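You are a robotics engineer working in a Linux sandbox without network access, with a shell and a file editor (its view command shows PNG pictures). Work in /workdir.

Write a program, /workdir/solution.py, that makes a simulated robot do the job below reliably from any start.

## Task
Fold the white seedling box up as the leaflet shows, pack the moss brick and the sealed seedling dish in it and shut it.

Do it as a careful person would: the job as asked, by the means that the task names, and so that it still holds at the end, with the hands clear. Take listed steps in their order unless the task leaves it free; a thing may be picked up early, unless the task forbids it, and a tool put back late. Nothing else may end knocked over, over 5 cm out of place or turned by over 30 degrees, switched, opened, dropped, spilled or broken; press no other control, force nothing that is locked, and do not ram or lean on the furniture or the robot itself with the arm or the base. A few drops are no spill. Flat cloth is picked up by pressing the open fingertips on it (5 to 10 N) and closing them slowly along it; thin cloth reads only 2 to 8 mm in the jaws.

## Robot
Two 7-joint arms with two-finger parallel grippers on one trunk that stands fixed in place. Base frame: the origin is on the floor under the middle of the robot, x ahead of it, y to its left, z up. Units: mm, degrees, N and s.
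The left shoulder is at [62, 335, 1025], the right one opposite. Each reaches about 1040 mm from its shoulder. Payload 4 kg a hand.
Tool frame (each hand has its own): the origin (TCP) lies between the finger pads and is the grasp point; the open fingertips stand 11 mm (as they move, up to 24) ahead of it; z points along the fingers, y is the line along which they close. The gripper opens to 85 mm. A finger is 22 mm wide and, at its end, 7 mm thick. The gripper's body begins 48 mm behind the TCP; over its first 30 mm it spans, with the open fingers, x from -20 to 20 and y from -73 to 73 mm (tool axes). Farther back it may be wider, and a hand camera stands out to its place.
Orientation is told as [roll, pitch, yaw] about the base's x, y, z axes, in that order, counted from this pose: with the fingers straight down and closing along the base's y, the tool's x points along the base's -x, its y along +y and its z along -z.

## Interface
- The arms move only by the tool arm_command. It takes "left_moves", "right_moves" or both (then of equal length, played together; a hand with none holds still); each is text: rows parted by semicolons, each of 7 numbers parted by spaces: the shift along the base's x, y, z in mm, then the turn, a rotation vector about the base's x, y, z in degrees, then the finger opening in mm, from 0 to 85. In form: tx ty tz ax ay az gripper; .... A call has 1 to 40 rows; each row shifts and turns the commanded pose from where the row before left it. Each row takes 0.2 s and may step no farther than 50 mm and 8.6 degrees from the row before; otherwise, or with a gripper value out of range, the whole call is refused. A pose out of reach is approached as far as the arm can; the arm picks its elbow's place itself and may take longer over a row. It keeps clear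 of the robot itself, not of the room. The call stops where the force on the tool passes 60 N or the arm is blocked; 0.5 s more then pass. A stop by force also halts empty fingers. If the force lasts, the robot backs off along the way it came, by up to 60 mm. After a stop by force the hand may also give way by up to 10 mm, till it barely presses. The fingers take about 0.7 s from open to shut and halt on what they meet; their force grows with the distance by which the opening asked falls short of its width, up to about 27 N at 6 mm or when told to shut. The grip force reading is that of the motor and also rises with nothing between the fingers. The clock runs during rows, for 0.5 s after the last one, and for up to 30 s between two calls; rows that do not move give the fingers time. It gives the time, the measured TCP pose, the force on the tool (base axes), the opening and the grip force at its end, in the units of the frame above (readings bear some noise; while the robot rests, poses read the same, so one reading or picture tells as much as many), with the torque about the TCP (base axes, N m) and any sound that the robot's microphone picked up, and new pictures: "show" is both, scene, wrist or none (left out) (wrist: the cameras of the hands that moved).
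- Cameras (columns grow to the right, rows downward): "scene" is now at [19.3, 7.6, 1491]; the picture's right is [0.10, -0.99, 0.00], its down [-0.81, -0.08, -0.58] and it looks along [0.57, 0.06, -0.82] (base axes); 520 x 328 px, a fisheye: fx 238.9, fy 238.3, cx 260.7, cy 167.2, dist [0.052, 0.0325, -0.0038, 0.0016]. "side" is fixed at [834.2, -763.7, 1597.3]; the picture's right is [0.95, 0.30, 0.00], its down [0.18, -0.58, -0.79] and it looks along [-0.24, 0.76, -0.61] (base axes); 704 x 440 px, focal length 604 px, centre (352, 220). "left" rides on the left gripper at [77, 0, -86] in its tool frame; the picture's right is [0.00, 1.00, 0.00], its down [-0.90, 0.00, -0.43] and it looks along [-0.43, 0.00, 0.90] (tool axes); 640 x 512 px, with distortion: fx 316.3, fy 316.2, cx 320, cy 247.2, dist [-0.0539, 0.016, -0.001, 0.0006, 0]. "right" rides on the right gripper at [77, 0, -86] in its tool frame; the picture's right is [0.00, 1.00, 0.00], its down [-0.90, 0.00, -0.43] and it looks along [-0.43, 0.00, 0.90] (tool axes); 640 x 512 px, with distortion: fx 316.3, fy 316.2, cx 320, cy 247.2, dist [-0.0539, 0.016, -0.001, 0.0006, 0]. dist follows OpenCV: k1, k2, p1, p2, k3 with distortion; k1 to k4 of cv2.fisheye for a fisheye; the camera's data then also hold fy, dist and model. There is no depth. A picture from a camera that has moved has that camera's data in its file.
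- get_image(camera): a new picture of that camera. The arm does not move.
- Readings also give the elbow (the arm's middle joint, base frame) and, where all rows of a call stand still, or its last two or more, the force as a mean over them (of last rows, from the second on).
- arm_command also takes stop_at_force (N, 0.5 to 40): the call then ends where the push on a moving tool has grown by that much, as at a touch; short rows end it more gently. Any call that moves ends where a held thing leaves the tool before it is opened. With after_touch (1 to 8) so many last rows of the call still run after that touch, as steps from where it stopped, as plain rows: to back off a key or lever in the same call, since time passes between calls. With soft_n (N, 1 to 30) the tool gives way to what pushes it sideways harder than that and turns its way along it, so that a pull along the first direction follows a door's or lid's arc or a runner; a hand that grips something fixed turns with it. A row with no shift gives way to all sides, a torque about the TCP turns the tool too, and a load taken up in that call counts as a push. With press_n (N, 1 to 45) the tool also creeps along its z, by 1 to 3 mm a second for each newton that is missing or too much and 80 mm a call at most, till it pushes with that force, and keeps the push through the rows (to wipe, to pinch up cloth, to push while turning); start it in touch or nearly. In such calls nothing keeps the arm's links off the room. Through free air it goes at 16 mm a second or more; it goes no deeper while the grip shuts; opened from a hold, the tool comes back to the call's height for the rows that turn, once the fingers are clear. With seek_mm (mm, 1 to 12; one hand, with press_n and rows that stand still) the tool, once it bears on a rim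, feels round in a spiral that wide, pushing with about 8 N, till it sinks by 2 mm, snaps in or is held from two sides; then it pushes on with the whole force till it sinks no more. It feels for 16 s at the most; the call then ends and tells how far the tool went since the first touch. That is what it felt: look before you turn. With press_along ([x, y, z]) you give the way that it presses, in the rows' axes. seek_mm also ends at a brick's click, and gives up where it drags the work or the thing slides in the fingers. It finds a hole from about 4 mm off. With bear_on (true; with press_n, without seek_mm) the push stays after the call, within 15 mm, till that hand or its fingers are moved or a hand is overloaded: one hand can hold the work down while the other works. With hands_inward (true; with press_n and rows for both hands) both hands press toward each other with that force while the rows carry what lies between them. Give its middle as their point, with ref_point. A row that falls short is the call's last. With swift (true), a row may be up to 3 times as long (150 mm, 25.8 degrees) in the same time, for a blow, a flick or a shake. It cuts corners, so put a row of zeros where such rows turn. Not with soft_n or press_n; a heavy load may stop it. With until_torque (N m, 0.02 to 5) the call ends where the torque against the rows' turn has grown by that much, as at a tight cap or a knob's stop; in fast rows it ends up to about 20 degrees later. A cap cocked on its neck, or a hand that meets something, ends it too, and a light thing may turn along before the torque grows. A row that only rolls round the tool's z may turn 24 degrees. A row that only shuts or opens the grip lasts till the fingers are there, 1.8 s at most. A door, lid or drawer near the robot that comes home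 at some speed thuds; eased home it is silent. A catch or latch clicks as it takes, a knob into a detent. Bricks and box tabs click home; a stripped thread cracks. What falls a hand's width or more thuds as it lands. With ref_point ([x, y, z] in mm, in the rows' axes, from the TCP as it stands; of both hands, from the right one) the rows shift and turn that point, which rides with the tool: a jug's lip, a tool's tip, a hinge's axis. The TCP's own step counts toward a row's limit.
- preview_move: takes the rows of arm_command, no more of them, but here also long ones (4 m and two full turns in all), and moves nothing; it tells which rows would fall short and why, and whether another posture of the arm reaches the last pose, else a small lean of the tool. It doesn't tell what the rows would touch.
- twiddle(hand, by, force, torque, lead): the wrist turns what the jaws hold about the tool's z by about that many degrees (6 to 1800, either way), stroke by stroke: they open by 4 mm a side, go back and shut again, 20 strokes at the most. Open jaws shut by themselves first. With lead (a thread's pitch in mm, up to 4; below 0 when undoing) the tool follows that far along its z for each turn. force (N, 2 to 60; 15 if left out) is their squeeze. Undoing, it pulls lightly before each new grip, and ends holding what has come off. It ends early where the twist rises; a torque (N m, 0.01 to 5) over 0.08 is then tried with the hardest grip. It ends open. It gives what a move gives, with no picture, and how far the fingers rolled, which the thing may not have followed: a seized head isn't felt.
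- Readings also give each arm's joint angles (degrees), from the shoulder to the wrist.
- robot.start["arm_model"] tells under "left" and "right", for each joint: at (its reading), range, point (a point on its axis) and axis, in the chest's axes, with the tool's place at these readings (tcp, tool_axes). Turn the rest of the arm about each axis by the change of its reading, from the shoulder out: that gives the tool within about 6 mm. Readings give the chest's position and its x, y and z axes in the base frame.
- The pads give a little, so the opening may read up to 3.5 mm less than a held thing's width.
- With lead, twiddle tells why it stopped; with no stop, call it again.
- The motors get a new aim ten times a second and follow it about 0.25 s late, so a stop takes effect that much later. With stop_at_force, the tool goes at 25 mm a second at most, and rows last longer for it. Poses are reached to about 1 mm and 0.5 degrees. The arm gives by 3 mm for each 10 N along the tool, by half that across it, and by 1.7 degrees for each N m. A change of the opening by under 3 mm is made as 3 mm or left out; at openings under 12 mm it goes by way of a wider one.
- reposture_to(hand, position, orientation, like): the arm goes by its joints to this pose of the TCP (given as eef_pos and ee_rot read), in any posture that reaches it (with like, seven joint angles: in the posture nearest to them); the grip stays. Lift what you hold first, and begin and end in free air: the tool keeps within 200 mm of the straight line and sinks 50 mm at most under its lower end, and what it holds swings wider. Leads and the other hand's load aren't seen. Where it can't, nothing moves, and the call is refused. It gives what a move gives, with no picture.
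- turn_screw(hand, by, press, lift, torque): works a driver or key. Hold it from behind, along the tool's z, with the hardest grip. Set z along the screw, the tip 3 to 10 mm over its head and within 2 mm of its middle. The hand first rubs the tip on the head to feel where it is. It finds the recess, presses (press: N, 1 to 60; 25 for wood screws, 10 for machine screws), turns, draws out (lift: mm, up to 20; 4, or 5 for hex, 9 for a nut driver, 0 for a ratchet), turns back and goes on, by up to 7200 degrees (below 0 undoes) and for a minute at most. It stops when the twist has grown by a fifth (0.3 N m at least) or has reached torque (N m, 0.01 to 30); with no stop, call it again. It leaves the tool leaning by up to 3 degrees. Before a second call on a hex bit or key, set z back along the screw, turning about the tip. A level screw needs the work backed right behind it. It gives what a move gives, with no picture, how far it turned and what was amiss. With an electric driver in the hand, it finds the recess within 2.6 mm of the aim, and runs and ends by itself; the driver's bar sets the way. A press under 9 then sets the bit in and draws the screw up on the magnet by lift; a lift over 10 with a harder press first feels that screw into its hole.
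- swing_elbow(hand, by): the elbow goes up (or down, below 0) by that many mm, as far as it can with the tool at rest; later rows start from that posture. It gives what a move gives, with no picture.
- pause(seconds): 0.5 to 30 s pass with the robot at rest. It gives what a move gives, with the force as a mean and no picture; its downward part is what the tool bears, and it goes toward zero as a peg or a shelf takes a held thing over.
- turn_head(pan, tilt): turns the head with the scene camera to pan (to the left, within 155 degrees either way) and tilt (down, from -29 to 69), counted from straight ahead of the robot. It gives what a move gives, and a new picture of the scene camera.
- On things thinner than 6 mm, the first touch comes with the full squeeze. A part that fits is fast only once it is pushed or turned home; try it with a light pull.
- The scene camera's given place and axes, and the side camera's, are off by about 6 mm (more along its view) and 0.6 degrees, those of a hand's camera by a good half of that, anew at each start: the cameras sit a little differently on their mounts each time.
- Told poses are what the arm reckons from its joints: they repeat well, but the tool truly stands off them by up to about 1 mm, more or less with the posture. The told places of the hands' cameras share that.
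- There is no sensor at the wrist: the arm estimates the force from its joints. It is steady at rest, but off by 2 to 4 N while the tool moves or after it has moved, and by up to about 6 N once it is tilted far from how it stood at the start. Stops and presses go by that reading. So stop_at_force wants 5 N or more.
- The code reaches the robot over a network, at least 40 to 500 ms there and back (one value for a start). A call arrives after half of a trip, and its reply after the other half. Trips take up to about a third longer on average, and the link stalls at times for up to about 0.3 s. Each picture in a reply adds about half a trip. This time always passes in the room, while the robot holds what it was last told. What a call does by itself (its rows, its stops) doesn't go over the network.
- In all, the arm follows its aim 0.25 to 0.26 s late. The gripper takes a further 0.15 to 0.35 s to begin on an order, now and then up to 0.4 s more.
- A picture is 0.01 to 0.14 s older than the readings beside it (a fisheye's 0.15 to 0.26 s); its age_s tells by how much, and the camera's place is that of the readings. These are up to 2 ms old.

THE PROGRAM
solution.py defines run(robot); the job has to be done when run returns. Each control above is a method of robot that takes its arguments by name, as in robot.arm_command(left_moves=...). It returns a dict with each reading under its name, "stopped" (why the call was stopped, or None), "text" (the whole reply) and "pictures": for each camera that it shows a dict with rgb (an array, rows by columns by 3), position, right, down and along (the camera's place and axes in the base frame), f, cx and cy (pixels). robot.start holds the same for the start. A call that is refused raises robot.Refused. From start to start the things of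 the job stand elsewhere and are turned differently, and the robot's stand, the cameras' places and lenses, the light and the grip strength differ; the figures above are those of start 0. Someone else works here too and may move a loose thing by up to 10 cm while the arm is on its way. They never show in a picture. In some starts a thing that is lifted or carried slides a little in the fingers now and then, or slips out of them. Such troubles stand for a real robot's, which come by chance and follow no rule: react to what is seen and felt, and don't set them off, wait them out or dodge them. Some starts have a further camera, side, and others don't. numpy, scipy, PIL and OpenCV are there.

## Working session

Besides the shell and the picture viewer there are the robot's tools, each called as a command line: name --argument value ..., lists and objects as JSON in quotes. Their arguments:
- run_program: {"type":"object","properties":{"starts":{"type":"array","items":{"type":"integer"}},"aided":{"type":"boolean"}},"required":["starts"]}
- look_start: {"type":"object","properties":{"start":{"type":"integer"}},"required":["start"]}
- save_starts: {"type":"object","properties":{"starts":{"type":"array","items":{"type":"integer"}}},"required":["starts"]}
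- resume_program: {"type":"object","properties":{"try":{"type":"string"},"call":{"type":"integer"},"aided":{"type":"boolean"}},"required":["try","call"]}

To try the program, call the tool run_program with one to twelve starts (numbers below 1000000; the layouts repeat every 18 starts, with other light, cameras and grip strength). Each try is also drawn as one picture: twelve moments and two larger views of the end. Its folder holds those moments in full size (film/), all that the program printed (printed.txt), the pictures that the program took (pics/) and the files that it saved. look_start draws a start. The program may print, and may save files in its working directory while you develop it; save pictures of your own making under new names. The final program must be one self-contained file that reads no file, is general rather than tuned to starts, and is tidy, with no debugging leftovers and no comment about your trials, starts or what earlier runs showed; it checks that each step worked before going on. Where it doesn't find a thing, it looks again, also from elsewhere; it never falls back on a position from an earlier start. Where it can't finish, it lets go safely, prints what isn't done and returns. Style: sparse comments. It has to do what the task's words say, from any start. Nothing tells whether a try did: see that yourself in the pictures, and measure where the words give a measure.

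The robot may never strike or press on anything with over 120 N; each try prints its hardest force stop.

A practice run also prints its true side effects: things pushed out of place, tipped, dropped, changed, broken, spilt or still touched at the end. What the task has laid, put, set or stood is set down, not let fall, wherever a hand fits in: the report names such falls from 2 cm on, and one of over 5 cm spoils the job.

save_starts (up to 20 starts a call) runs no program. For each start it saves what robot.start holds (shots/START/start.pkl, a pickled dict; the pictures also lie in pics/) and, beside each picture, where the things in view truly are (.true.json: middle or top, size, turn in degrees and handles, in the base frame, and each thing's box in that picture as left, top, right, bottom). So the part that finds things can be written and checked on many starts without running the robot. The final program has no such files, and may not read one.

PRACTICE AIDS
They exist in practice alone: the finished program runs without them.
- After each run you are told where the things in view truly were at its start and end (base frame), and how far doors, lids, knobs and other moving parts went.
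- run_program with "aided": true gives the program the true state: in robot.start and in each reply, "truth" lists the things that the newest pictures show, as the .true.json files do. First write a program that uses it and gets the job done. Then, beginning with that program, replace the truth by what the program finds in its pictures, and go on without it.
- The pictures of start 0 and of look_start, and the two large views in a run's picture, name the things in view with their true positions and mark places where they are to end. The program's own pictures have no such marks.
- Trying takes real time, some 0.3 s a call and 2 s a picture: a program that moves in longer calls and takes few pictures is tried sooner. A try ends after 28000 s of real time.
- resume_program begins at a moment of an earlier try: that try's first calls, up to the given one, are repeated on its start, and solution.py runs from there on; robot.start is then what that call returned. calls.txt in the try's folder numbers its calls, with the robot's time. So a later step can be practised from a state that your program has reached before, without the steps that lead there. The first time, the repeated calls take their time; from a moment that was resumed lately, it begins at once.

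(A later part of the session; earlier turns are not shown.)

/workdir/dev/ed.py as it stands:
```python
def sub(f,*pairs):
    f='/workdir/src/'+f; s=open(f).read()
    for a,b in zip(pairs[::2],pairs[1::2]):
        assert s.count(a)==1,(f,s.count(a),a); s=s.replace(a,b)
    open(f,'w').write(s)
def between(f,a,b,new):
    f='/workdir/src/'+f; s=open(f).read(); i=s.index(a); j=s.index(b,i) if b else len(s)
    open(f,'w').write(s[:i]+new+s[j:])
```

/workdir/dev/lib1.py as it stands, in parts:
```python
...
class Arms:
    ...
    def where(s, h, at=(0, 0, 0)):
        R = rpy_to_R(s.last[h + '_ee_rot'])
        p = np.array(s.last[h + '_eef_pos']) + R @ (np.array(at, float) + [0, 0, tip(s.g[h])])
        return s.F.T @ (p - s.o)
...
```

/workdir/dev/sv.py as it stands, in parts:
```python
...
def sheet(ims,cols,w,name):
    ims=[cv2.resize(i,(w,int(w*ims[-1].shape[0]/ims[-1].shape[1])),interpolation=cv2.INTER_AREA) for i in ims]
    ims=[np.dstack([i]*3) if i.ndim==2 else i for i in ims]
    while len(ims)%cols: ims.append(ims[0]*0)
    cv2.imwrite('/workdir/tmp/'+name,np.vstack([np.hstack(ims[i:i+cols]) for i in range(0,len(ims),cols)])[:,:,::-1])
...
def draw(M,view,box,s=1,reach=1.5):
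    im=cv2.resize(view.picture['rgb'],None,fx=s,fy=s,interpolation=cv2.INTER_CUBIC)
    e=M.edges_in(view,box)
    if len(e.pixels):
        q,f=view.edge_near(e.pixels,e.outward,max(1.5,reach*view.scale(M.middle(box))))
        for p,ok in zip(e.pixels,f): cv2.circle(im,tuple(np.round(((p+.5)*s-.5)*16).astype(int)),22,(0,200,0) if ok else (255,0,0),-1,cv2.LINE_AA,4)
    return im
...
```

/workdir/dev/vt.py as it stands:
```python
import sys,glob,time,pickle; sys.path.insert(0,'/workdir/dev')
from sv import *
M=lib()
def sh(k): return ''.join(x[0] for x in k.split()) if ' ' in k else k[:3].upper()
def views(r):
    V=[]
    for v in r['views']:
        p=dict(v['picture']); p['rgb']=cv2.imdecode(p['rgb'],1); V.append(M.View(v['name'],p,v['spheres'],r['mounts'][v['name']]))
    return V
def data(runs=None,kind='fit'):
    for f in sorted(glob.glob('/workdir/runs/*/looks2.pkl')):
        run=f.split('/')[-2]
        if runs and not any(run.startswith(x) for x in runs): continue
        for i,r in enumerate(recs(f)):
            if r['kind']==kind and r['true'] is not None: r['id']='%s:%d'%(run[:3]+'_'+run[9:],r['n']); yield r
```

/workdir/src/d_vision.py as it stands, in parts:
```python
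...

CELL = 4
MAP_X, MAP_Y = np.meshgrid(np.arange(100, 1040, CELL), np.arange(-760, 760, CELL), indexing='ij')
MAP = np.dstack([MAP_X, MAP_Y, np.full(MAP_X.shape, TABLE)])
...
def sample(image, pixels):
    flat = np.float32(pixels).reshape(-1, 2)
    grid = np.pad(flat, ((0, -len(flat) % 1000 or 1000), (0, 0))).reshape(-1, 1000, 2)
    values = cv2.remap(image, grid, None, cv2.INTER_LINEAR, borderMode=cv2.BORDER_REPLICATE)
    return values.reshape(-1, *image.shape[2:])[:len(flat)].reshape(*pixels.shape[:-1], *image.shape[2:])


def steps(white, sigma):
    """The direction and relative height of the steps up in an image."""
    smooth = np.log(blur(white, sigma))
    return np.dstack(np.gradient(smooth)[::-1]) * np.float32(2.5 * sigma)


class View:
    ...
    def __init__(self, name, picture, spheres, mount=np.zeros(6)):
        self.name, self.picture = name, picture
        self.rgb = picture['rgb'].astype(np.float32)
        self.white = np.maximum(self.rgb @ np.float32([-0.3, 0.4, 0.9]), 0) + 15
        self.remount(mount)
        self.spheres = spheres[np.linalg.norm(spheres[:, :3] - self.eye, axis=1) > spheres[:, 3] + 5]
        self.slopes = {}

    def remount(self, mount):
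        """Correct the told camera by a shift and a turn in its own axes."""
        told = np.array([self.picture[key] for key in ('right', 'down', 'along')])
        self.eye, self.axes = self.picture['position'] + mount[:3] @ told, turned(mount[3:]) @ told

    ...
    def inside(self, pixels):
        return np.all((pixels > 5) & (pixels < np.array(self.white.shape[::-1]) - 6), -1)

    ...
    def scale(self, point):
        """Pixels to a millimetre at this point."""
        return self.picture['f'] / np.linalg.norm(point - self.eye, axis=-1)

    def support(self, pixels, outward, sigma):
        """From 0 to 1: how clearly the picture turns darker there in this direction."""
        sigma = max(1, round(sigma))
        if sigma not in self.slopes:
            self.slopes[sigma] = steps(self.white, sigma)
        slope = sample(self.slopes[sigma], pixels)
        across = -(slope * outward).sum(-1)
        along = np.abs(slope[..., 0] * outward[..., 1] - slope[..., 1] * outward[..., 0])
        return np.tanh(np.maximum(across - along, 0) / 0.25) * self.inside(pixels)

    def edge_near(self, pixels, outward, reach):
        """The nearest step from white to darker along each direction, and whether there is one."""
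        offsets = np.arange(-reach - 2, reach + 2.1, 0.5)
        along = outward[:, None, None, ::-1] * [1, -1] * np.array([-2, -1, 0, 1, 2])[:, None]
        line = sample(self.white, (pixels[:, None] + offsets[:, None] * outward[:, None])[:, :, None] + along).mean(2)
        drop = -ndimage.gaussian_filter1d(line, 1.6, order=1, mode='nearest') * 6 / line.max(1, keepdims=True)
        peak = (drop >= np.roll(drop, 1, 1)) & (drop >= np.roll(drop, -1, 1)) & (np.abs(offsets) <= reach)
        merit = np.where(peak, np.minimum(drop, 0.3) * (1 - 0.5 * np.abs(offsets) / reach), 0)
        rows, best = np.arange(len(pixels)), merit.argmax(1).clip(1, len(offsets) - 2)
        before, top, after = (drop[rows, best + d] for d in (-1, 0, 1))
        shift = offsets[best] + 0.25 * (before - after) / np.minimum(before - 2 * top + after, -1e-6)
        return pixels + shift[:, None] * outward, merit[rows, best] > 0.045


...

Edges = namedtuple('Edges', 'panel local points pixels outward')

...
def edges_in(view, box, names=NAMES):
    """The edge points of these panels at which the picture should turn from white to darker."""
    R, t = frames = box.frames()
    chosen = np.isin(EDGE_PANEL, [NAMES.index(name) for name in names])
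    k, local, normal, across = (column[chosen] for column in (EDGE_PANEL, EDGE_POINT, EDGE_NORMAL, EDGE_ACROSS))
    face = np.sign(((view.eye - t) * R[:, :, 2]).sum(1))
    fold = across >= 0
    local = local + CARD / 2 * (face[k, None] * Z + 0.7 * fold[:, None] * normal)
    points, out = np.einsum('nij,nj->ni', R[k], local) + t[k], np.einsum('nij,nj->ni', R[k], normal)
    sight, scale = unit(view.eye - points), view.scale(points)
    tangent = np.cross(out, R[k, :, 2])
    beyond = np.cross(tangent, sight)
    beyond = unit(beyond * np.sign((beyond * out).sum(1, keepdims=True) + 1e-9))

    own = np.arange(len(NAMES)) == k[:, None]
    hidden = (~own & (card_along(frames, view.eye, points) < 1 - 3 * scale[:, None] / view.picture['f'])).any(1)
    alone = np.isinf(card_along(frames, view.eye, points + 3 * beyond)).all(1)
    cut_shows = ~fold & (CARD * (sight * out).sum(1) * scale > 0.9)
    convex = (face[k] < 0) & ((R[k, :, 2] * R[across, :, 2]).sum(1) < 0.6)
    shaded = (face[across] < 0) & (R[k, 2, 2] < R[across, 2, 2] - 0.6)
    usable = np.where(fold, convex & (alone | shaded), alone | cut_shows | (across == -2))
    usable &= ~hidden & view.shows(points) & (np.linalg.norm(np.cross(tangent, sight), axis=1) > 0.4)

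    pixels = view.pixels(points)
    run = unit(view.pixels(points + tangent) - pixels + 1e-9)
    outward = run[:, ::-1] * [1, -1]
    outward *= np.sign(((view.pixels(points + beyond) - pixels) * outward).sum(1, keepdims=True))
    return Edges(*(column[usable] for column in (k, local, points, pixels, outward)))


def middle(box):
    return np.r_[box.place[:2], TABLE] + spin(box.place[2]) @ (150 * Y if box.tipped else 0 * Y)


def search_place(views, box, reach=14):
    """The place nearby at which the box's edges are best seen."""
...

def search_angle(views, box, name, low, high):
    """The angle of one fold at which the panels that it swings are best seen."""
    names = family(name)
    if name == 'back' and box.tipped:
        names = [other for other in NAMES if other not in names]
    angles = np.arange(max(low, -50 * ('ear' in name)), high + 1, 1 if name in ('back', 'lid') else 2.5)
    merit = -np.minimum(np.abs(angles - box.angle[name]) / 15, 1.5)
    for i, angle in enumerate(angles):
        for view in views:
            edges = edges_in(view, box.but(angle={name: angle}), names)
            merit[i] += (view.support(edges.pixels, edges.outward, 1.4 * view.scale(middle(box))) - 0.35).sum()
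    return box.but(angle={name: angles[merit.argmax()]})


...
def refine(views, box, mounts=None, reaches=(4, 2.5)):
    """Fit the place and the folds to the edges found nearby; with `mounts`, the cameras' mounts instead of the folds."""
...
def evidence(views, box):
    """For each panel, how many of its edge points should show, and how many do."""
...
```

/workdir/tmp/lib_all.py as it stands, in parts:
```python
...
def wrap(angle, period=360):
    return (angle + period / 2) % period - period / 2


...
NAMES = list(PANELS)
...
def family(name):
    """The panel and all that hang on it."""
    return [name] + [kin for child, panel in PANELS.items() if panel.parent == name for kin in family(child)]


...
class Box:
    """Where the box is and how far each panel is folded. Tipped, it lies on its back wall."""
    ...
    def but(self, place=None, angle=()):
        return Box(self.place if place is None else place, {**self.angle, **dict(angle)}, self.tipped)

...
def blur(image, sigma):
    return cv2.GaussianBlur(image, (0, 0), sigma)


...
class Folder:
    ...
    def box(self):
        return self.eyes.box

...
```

View /workdir/tmp/a.png

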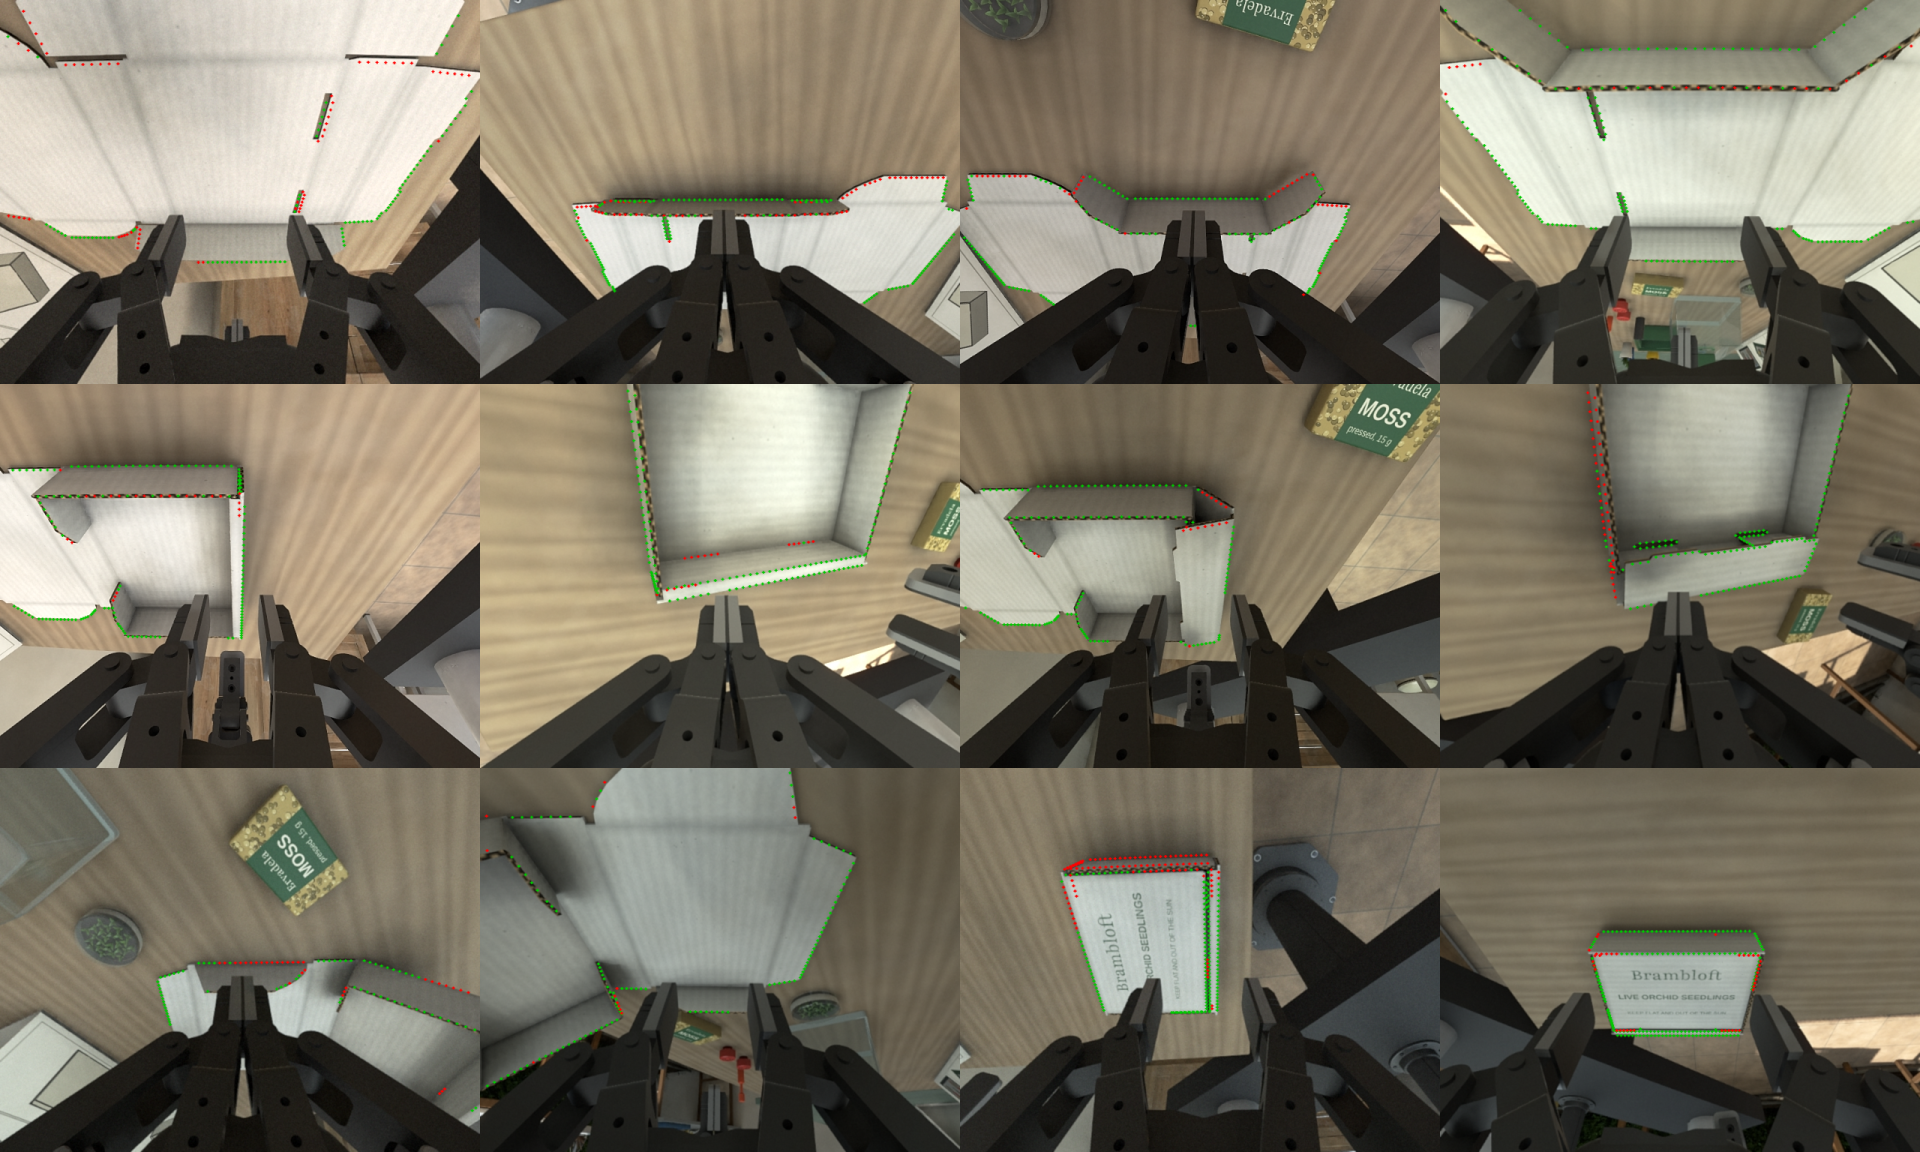

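```bash
cd /workdir && cat > dev/va.py <<'E'
"""angle margins at the true place"""
import sys; sys.path.insert(0,'/workdir/dev')
from vt import *
def curve(V,box,name,angles):
    names=M.family(name)
    if name=='back' and box.tipped: names=[o for o in M.NAMES if o not in names]
    return np.array([M.seen_merit(V,box.but(angle={name:a}),names) for a in angles])
out=[]; t0=time.time()
for r in data(['095','099','104','106','108','114','12']):
    if not r['ranges'] or len(r['ranges'])>8 and '-a' not in sys.argv: continue
    V=views(r); T=M.Box(*r['true']); T=M.refine(V,T).but(angle=T.angle)
    for k in r['ranges']:
        if k not in r['fresh'] or k in ('top',): continue
        t=T.angle[k]; A=np.arange(-55 if 'ear' in k else 0,111,4.); c=curve(V,T,k,A)
        near=np.abs(A-t)<7; far=np.abs(A-t)>16
        if not near.any(): continue
        out.append((c[near].max()-c[far].max(), r['id'], sh(k), round(t), A[far][c[far].argmax()], round(c[near].max(),1)))
out.sort(); print(len(out),'neg',sum(o[0]<0 for o in out),'<3:',sum(o[0]<3 for o in out),'median %.1f'%np.median([o[0] for o in out]),'%.0fs'%(time.time()-t0))
print('; '.join('%.0f %s %s %d>%d'%o[:5] for o in out[:int(sys.argv[1]) if len(sys.argv)>1 else 16]))
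E
python3 - <<'E'
import sys; sys.path.insert(0,'dev')
from ed import *
sub('d_vision.py','''    for i, angle in enumerate(angles):
        for view in views:
            edges = edges_in(view, box.but(angle={name: angle}), names)
            merit[i] += (view.support(edges.pixels, edges.outward, 1.4 * view.scale(middle(box))) - 0.35).sum()
''','''    merit += [seen_merit(views, box.but(angle={name: angle}), names) for angle in angles]
''')
sub('d_vision.py','''def search_angle(''','''def seen_merit(views, box, names=NAMES):
    merit = 0
    for view in views:
        edges = edges_in(view, box, names)
        merit += (view.support(edges.pixels, edges.outward, 1.4 * view.scale(middle(box))) - 0.35).sum()
    return merit


def search_angle(''')
E
python3 dev/va.py 24
```

```text
216 neg 35 <3: 65 median 8.9 43s
-16 095_19:364 FLA 86>60; -16 128_21:273 FLA 86>60; -12 108_33:155 INN 91>108; -11 126_22:37 INN 86>104; -11 128_21:135 INN 86>104; -9 127_22:36 INN 87>104; -6 095_19:227 rw 89>48; -6 095_19:242 lw 90>48; -5 099_20:33 ls 69>48; -4 099_33:58 rs 68>48; -4 099_20:352 ls 69>28; -4 099_20:242 ls 69>28; -4 095_19:60 ls 69>48; -3 128_21:189 lw 99>48; -3 108_33:45 rfe -44>97; -3 128_21:60 lfe -45>97; -3 128_21:34 rfe -44>41; -2 128_21:73 rfe 86>1; -2 120_22:20 lfe -44>29; -2 114_22:86 rbe -42>41; -2 114_22:59 lfe -42>29; -2 104_33:17 rs 78>48; -2 128_21:173 rw 98>24; -2 099_22:118 lfe 86>5
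```

```bash
cd /workdir && python3 - <<'E'
import sys; sys.path.insert(0,'dev')
from vt import *
want=['128_21:173','128_21:60','099_20:33','128_21:273']
ims=[]
for r in data(['128','099']):
    if r['id'] in want:
        for v in views(r)[:1] if r['id']!='099_20:33' else views(r)[1:]:
            rgb=M.blur(v.rgb,0.7)+10; c=np.log(rgb[...,2]/rgb[...,0])
            ims+= [v.picture['rgb'][100:400,100:540], np.uint8(np.clip((c+0.7)*280,0,255))[100:400,100:540], np.uint8(np.clip((np.log(v.white)-3.5)*120,0,255))[100:400,100:540]]
sheet(ims,3,520,'a.png')
E
```

```text
(no output)
```

View /workdir/tmp/a.png

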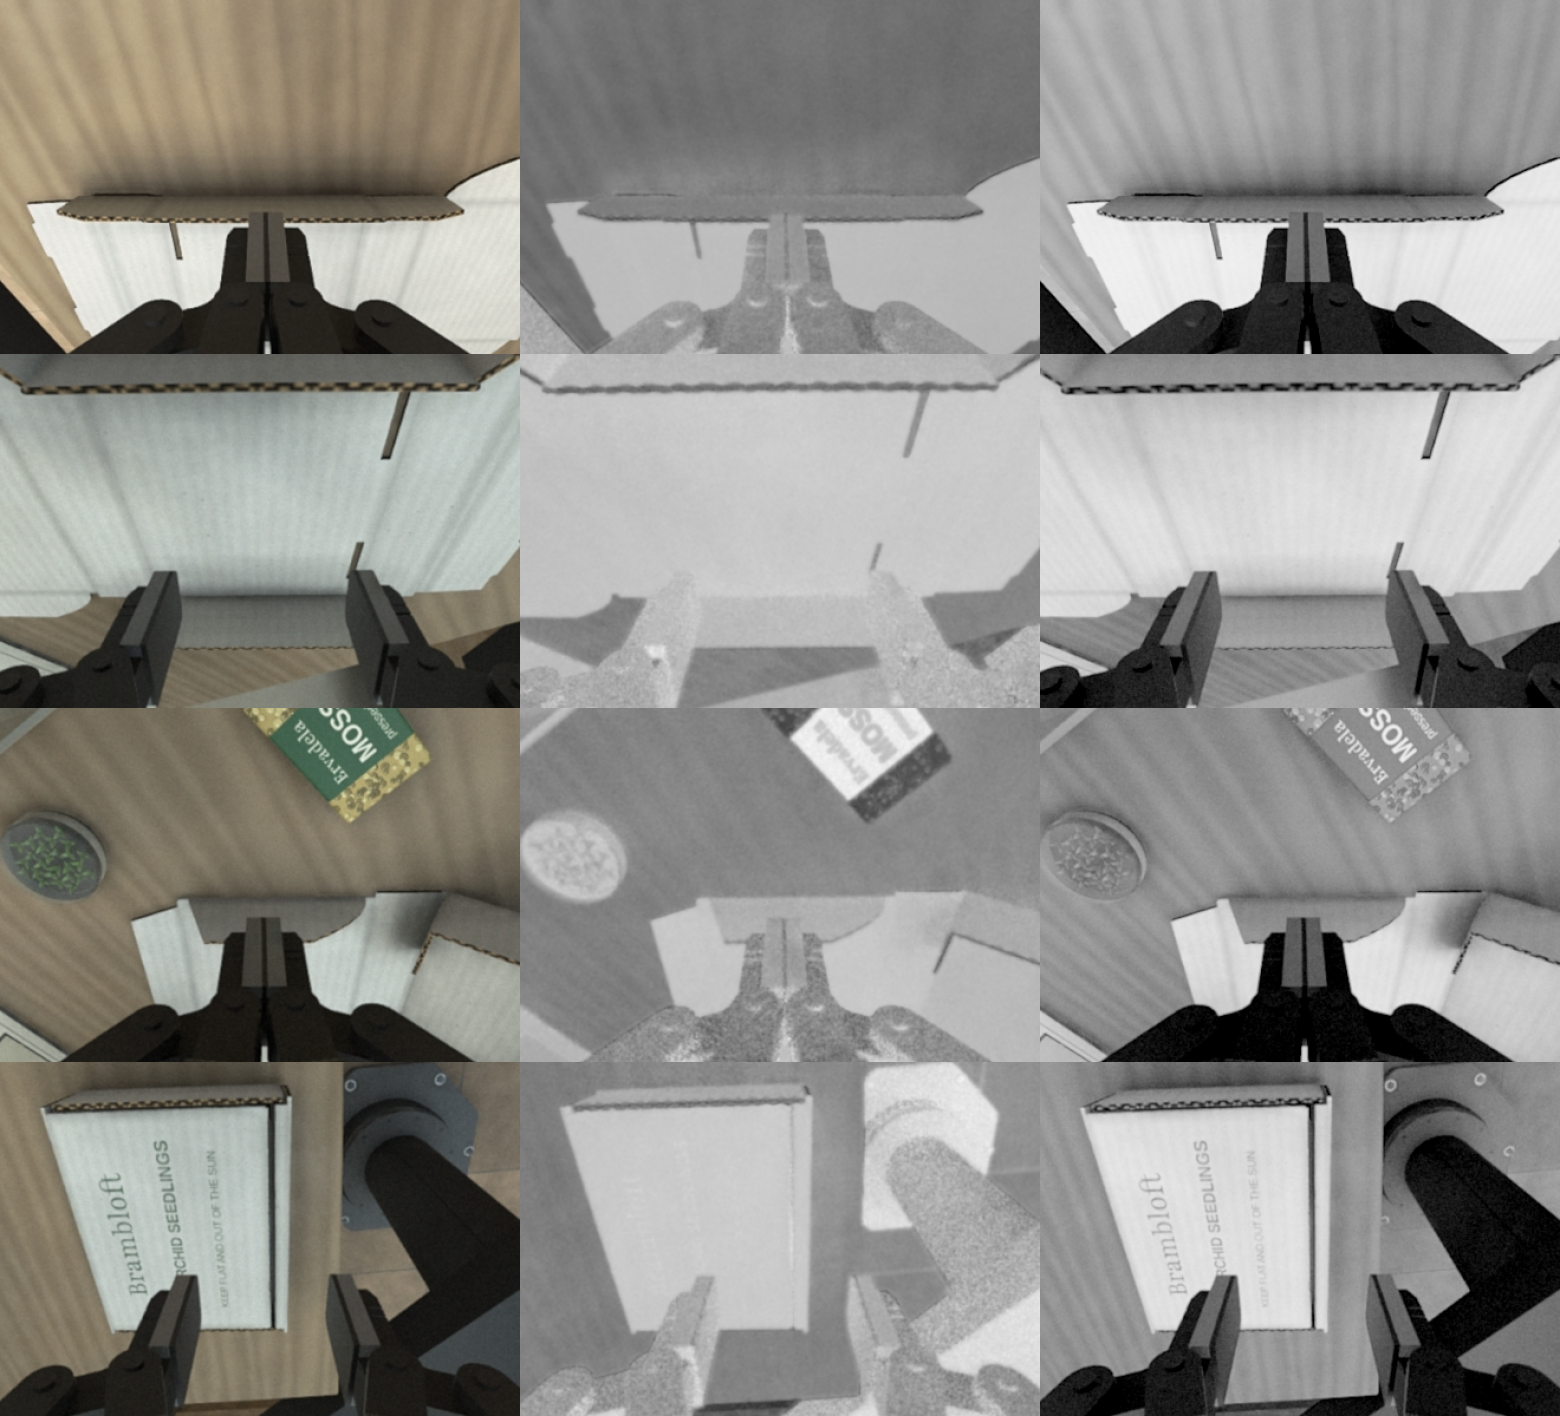

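```bash
cd /workdir && python3 - <<'E'
import sys; sys.path.insert(0,'dev')
from ed import *
sub('d_vision.py',"Edges = namedtuple('Edges', 'panel local points pixels outward')","Edges = namedtuple('Edges', 'panel local points pixels outward alone')\nimport os; VP = eval(os.environ.get('VP', '{}'))")
sub('d_vision.py',"(k, local, points, pixels, outward)))","(k, local, points, pixels, outward, alone)))")
between('d_vision.py',"    def support(self","    def edge_near",'''    def support(self, pixels, outward, sigma, alone=True):
        """From 0 to 1: how clearly the card ends there in this direction."""
        sigma = max(1, round(sigma))
        if sigma not in self.slopes:
            self.slopes[sigma] = [steps(layer, sigma) for layer in (self.white, self.tint)]
        heights = []
        for k, slopes in enumerate(self.slopes[sigma]):
            slope = sample(slopes, pixels)
            across = -(slope * outward).sum(-1)
            if k == 0 and VP.get('uns'): across = np.where(alone, across, np.maximum(across, -VP['uns'] * across))
            heights.append(across - np.abs(slope[..., 0] * outward[..., 1] - slope[..., 1] * outward[..., 0]))
        a, b = np.maximum(heights, 0)
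        return np.tanh((a * np.where(alone, VP.get('ba', 1), 1) + VP.get('k', 2) * b) / 0.25) * self.inside(pixels)

''')
sub('d_vision.py',"        self.remount(mount)\n","        self.tint = (self.rgb[..., 2] + 12) / (self.rgb[..., 0] + 12)\n        self.remount(mount)\n")
sub('d_vision.py',"1.4 * view.scale(middle(box))) - 0.35).sum()","VP.get('s', 1.4) * view.scale(middle(box)), edges.alone) - VP.get('o', 0.35)).sum()")
E
(for v in "dict(k=2)" "dict(k=2,uns=1)" "dict(k=2,uns=0.5,ba=0.3)"; do echo $v; VP="$v" python3 dev/va.py 12; done) > tmp/o1 & sleep 3; (for v in "dict(k=3,uns=0.5,ba=0)" "dict(k=2,uns=0.5,ba=0.3,s=1)" "dict(k=2,uns=0.5,ba=0.3,o=0.45)"; do echo $v; VP="$v" python3 dev/va.py 12; done) > tmp/o2; wait; cat tmp/o1 tmp/o2
```

```text
dict(k=2)
216 neg 10 <3: 23 median 17.5 53s
-17 128_21:273 FLA 86>60; -17 108_33:155 INN 91>108; -17 095_19:364 FLA 86>60; -16 126_22:37 INN 86>104; -16 128_21:135 INN 86>104; -14 127_22:36 INN 87>104; -5 095_19:174 INN 90>108; -4 099_33:285 FLA 86>60; -2 099_33:149 INN 90>108; -1 095_19:227 rw 89>48; 2 099_22:118 lfe 86>5; 2 128_21:86 lfe 87>1
dict(k=2,uns=1)
216 neg 11 <3: 18 median 16.9 88s
-18 128_21:135 INN 86>104; -17 126_22:37 INN 86>104; -17 128_21:273 FLA 86>60; -17 108_33:155 INN 91>108; -17 095_19:364 FLA 86>60; -14 127_22:36 INN 87>104; -5 095_19:174 INN 90>108; -4 099_33:285 FLA 86>60; -2 099_33:149 INN 90>108; -1 099_22:362 rs 92>72; -0 099_20:352 rs 92>72; 1 099_20:82 rbe 86>-3
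dict(k=2,uns=0.5,ba=0.3)
216 neg 9 <3: 13 median 17.3 88s
-16 095_19:364 FLA 86>60; -15 128_21:273 FLA 86>60; -12 128_21:135 INN 86>104; -12 126_22:37 INN 86>104; -12 108_33:155 INN 91>108; -10 127_22:36 INN 87>104; -2 095_19:174 INN 90>108; -1 099_33:285 FLA 86>60; -0 099_33:149 INN 90>28; 2 099_20:33 ls 69>52; 2 099_22:118 lfe 86>5; 2 099_20:82 rbe 86>-3
dict(k=3,uns=0.5,ba=0)
216 neg 10 <3: 11 median 17.9 63s
-16 095_19:364 FLA 86>60; -15 128_21:273 FLA 86>60; -13 128_21:135 INN 86>104; -13 126_22:37 INN 86>104; -12 108_33:155 INN 91>108; -11 127_22:36 INN 87>104; -4 095_19:174 INN 90>108; -2 099_33:285 FLA 86>60; -2 099_20:33 ls 69>52; -1 099_33:149 INN 90>108; 3 099_20:82 rbe 86>-3; 3 099_22:118 lfe 86>5
dict(k=2,uns=0.5,ba=0.3,s=1)
216 neg 7 <3: 15 median 16.5 86s
-13 095_19:364 FLA 86>60; -12 128_21:273 FLA 86>60; -3 127_22:36 INN 87>16; -2 126_22:37 INN 86>16; -1 108_33:155 INN 91>24; -0 095_19:174 INN 90>52; -0 128_21:135 INN 86>20; 0 099_33:285 FLA 86>64; 0 099_33:149 INN 90>52; 1 128_21:60 lfe -45>97; 1 108_33:45 rfe -44>97; 2 099_20:33 ls 69>52
dict(k=2,uns=0.5,ba=0.3,o=0.45)
216 neg 8 <3: 13 median 17.1 93s
-13 095_19:364 FLA 86>60; -12 128_21:273 FLA 86>60; -8 128_21:135 INN 86>104; -8 108_33:155 INN 91>108; -8 126_22:37 INN 86>104; -6 127_22:36 INN 87>104; -0 095_19:174 INN 90>40; -0 099_33:149 INN 90>52; 0 099_33:285 FLA 86>64; 0 099_20:33 ls 69>52; 1 114_22:86 rfe -42>97; 3 114_22:86 rbe -42>41
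```

```bash
cd /workdir && python3 - <<'E'
import sys; sys.path.insert(0,'dev')
from ed import *
sub('d_vision.py',"'panel local points pixels outward alone')","'panel local points pixels outward')")
sub('d_vision.py',"(k, local, points, pixels, outward, alone)))","(k, local, points, pixels, outward)))")
between('d_vision.py',"    def support(self","    def edge_near",'''    def support(self, pixels, outward, sigma):
        """From 0 to 1: how clearly the picture turns less white there in this direction."""
        sigma = max(1, round(sigma))
        if sigma not in self.slopes:
            self.slopes[sigma] = steps(self.white, sigma)
        slope = sample(self.slopes[sigma], pixels)
        across = -(slope * outward).sum(-1)
        along = np.abs(slope[..., 0] * outward[..., 1] - slope[..., 1] * outward[..., 0])
        return np.tanh(np.maximum(across - along, 0) / 0.25) * self.inside(pixels)

''')
sub('d_vision.py',"        self.tint = (self.rgb[..., 2] + 12) / (self.rgb[..., 0] + 12)\n","")
sub('d_vision.py',"        self.white = np.maximum(self.rgb @ np.float32([-0.3, 0.4, 0.9]), 0) + 15\n","""        red, green, blue = np.moveaxis(self.rgb + VP.get('c', 15), 2, 0)
        self.white = green ** VP.get('b', 0.5) * (blue / red) ** VP.get('k', 2)
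""")
sub('d_vision.py',", edges.alone) - VP",") - VP")
sub('d_vision.py',"\nimport os; VP = eval(os.environ.get('VP', '{}'))","")
sub('d_vision.py',"CELL = 4\n","import os; VP = eval(os.environ.get('VP', '{}'))\nCELL = 4\n")
E
sed -i "s/if k not in r\['fresh'\] or k in ('top',): continue/if k not in r['fresh'] or k in ('top',) or k=='inner' and T.locked() or k=='flap' and T.angle['lid']>80: continue/" dev/va.py
cat > dev/vp.py <<'E'
"""place accuracy from the priors, true angles"""
import sys; sys.path.insert(0,'/workdir/dev')
from vt import *
out=[]; rng=np.random.default_rng(0); t0=time.time()
for i,r in enumerate(data(['095','099','108','114','12'])):
    if i%2: continue
    V=views(r); T=M.Box(*r['true']); B=T.but(T.place+rng.uniform(-1,1,3)*[8,8,3],{k:a+rng.uniform(-3,3)*(a>6) for k,a in T.angle.items()})
    G=M.refine(V,M.search_place(V,B)); due,seen=M.evidence(V,G)
    out.append((np.linalg.norm(M.middle(G)-M.middle(T)),abs(M.wrap(G.place[2]-T.place[2])),seen.sum()/due.sum(),r['id']))
a=np.array([o[:3] for o in out]); print(len(out),'pos',np.percentile(a[:,0],[50,90,100]),'yaw',np.percentile(a[:,1],[50,90,100]),'share',np.percentile(a[:,2],[0,10,50]),'%.0fs'%(time.time()-t0),['%.1f %s'%(o[0],o[3]) for o in sorted(out)[-3:]])
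E
(for v in "dict(k=2,b=.5)" "dict(k=2,b=1)" "dict(k=0.5,b=1)"; do echo $v; VP="$v" python3 dev/va.py 6; VP="$v" python3 dev/vp.py; done) > tmp/o1 & sleep 3; (for v in "dict(k=3,b=.5)" "dict(k=3,b=.3,c=30)" "dict(k=3,b=.7,c=30)"; do echo $v; VP="$v" python3 dev/va.py 6; VP="$v" python3 dev/vp.py; done) > tmp/o2; wait; cat tmp/o1 tmp/o2
```

```text
dict(k=2,b=.5)
207 neg 3 <3: 21 median 16.2 84s
-3 099_20:33 ls 69>48; -1 104_33:17 rfe -22>41; -1 095_19:227 rw 89>32; 0 104_33:17 rbe -22>101; 0 114_22:86 rbe -42>41; 0 114_22:86 rfe -42>97
178 pos [1.06 1.83 3.6 ] yaw [0.25 0.68 1.73] share [0.65 0.79 0.92] 100s ['2.7 099_33:225', '3.0 099_33:159', '3.6 095_19:73']
dict(k=2,b=1)
207 neg 7 <3: 28 median 16.2 71s
-3 095_19:227 rw 89>48; -2 128_21:189 lw 99>48; -2 099_33:58 rs 68>48; -1 128_21:173 rw 98>48; -1 108_33:45 rfe -44>97; -1 104_33:17 rfe -22>41
178 pos [1.05 1.85 2.77] yaw [0.26 0.69 1.71] share [0.64 0.82 0.92] 65s ['2.7 095_19:188', '2.7 099_29:130', '2.8 099_33:225']
dict(k=0.5,b=1)
207 neg 30 <3: 59 median 8.7 65s
-6 099_20:33 ls 69>48; -6 095_19:227 rw 89>48; -6 095_19:242 lw 90>48; -5 099_20:352 ls 69>28; -5 099_33:58 rs 68>48; -5 099_20:242 ls 69>28
178 pos [1.09 1.88 4.05] yaw [0.26 0.69 1.58] share [0.63 0.79 0.9 ] 67s ['3.2 095_19:188', '3.5 099_33:225', '4.1 099_33:167']
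dict(k=3,b=.5)
207 neg 1 <3: 14 median 17.8 80s
-1 104_33:17 rfe -22>41; 1 095_19:227 rw 89>32; 1 099_20:33 ls 69>48; 1 099_22:118 lfe 86>5; 1 128_21:86 lfe 87>1; 2 114_22:86 rbe -42>41
178 pos [1.06 1.8  3.51] yaw [0.25 0.68 1.74] share [0.64 0.8  0.93] 84s ['2.6 095_19:45', '2.8 099_29:130', '3.5 095_19:73']
dict(k=3,b=.3,c=30)
207 neg 1 <3: 15 median 16.4 69s
-1 104_33:17 rfe -22>41; 0 095_19:227 rw 89>32; 1 114_22:86 rbe -42>41; 1 114_22:86 rfe -42>97; 1 099_22:118 lfe 86>5; 1 128_21:86 lfe 87>1
178 pos [1.03 1.87 3.25] yaw [0.25 0.68 1.73] share [0.66 0.8  0.93] 65s ['2.6 095_19:45', '3.1 099_33:225', '3.3 095_19:73']
dict(k=3,b=.7,c=30)
207 neg 3 <3: 21 median 17.5 67s
-1 104_33:17 rfe -22>41; -1 099_20:33 ls 69>48; -0 095_19:227 rw 89>32; 1 104_33:17 rbe -22>101; 1 099_20:297 rs 92>64; 1 099_22:118 lfe 86>5
178 pos [1.05 1.82 3.63] yaw [0.25 0.68 1.77] share [0.61 0.8  0.93] 63s ['2.6 095_19:45', '2.8 099_29:130', '3.6 095_19:73']
```

```bash
cd /workdir && python3 - <<'E'
import sys; sys.path.insert(0,'dev')
from ed import *
sub('d_vision.py',"import os; VP = eval(os.environ.get('VP', '{}'))\n","")
sub('d_vision.py',"VP.get('c', 15)","20")
sub('d_vision.py',"green ** VP.get('b', 0.5) * (blue / red) ** VP.get('k', 2)","np.sqrt(green) * (blue / red) ** 3  # the tint tells card from wood even in shade")
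sub('d_vision.py',"VP.get('s', 1.4)","1.4")
sub('d_vision.py',"VP.get('o', 0.35)","0.35")
from vt import *
want=['128_21:86','114_22:86','128_21:101']
ims=[]
for r in data(['128','114']):
    if r['id'] in want:
        T=M.Box(*r['true'])
        for v in views(r): ims.append(draw(M,v,T))
sheet(ims,3,520,'a.png')
E
```

```text
(no output)
```

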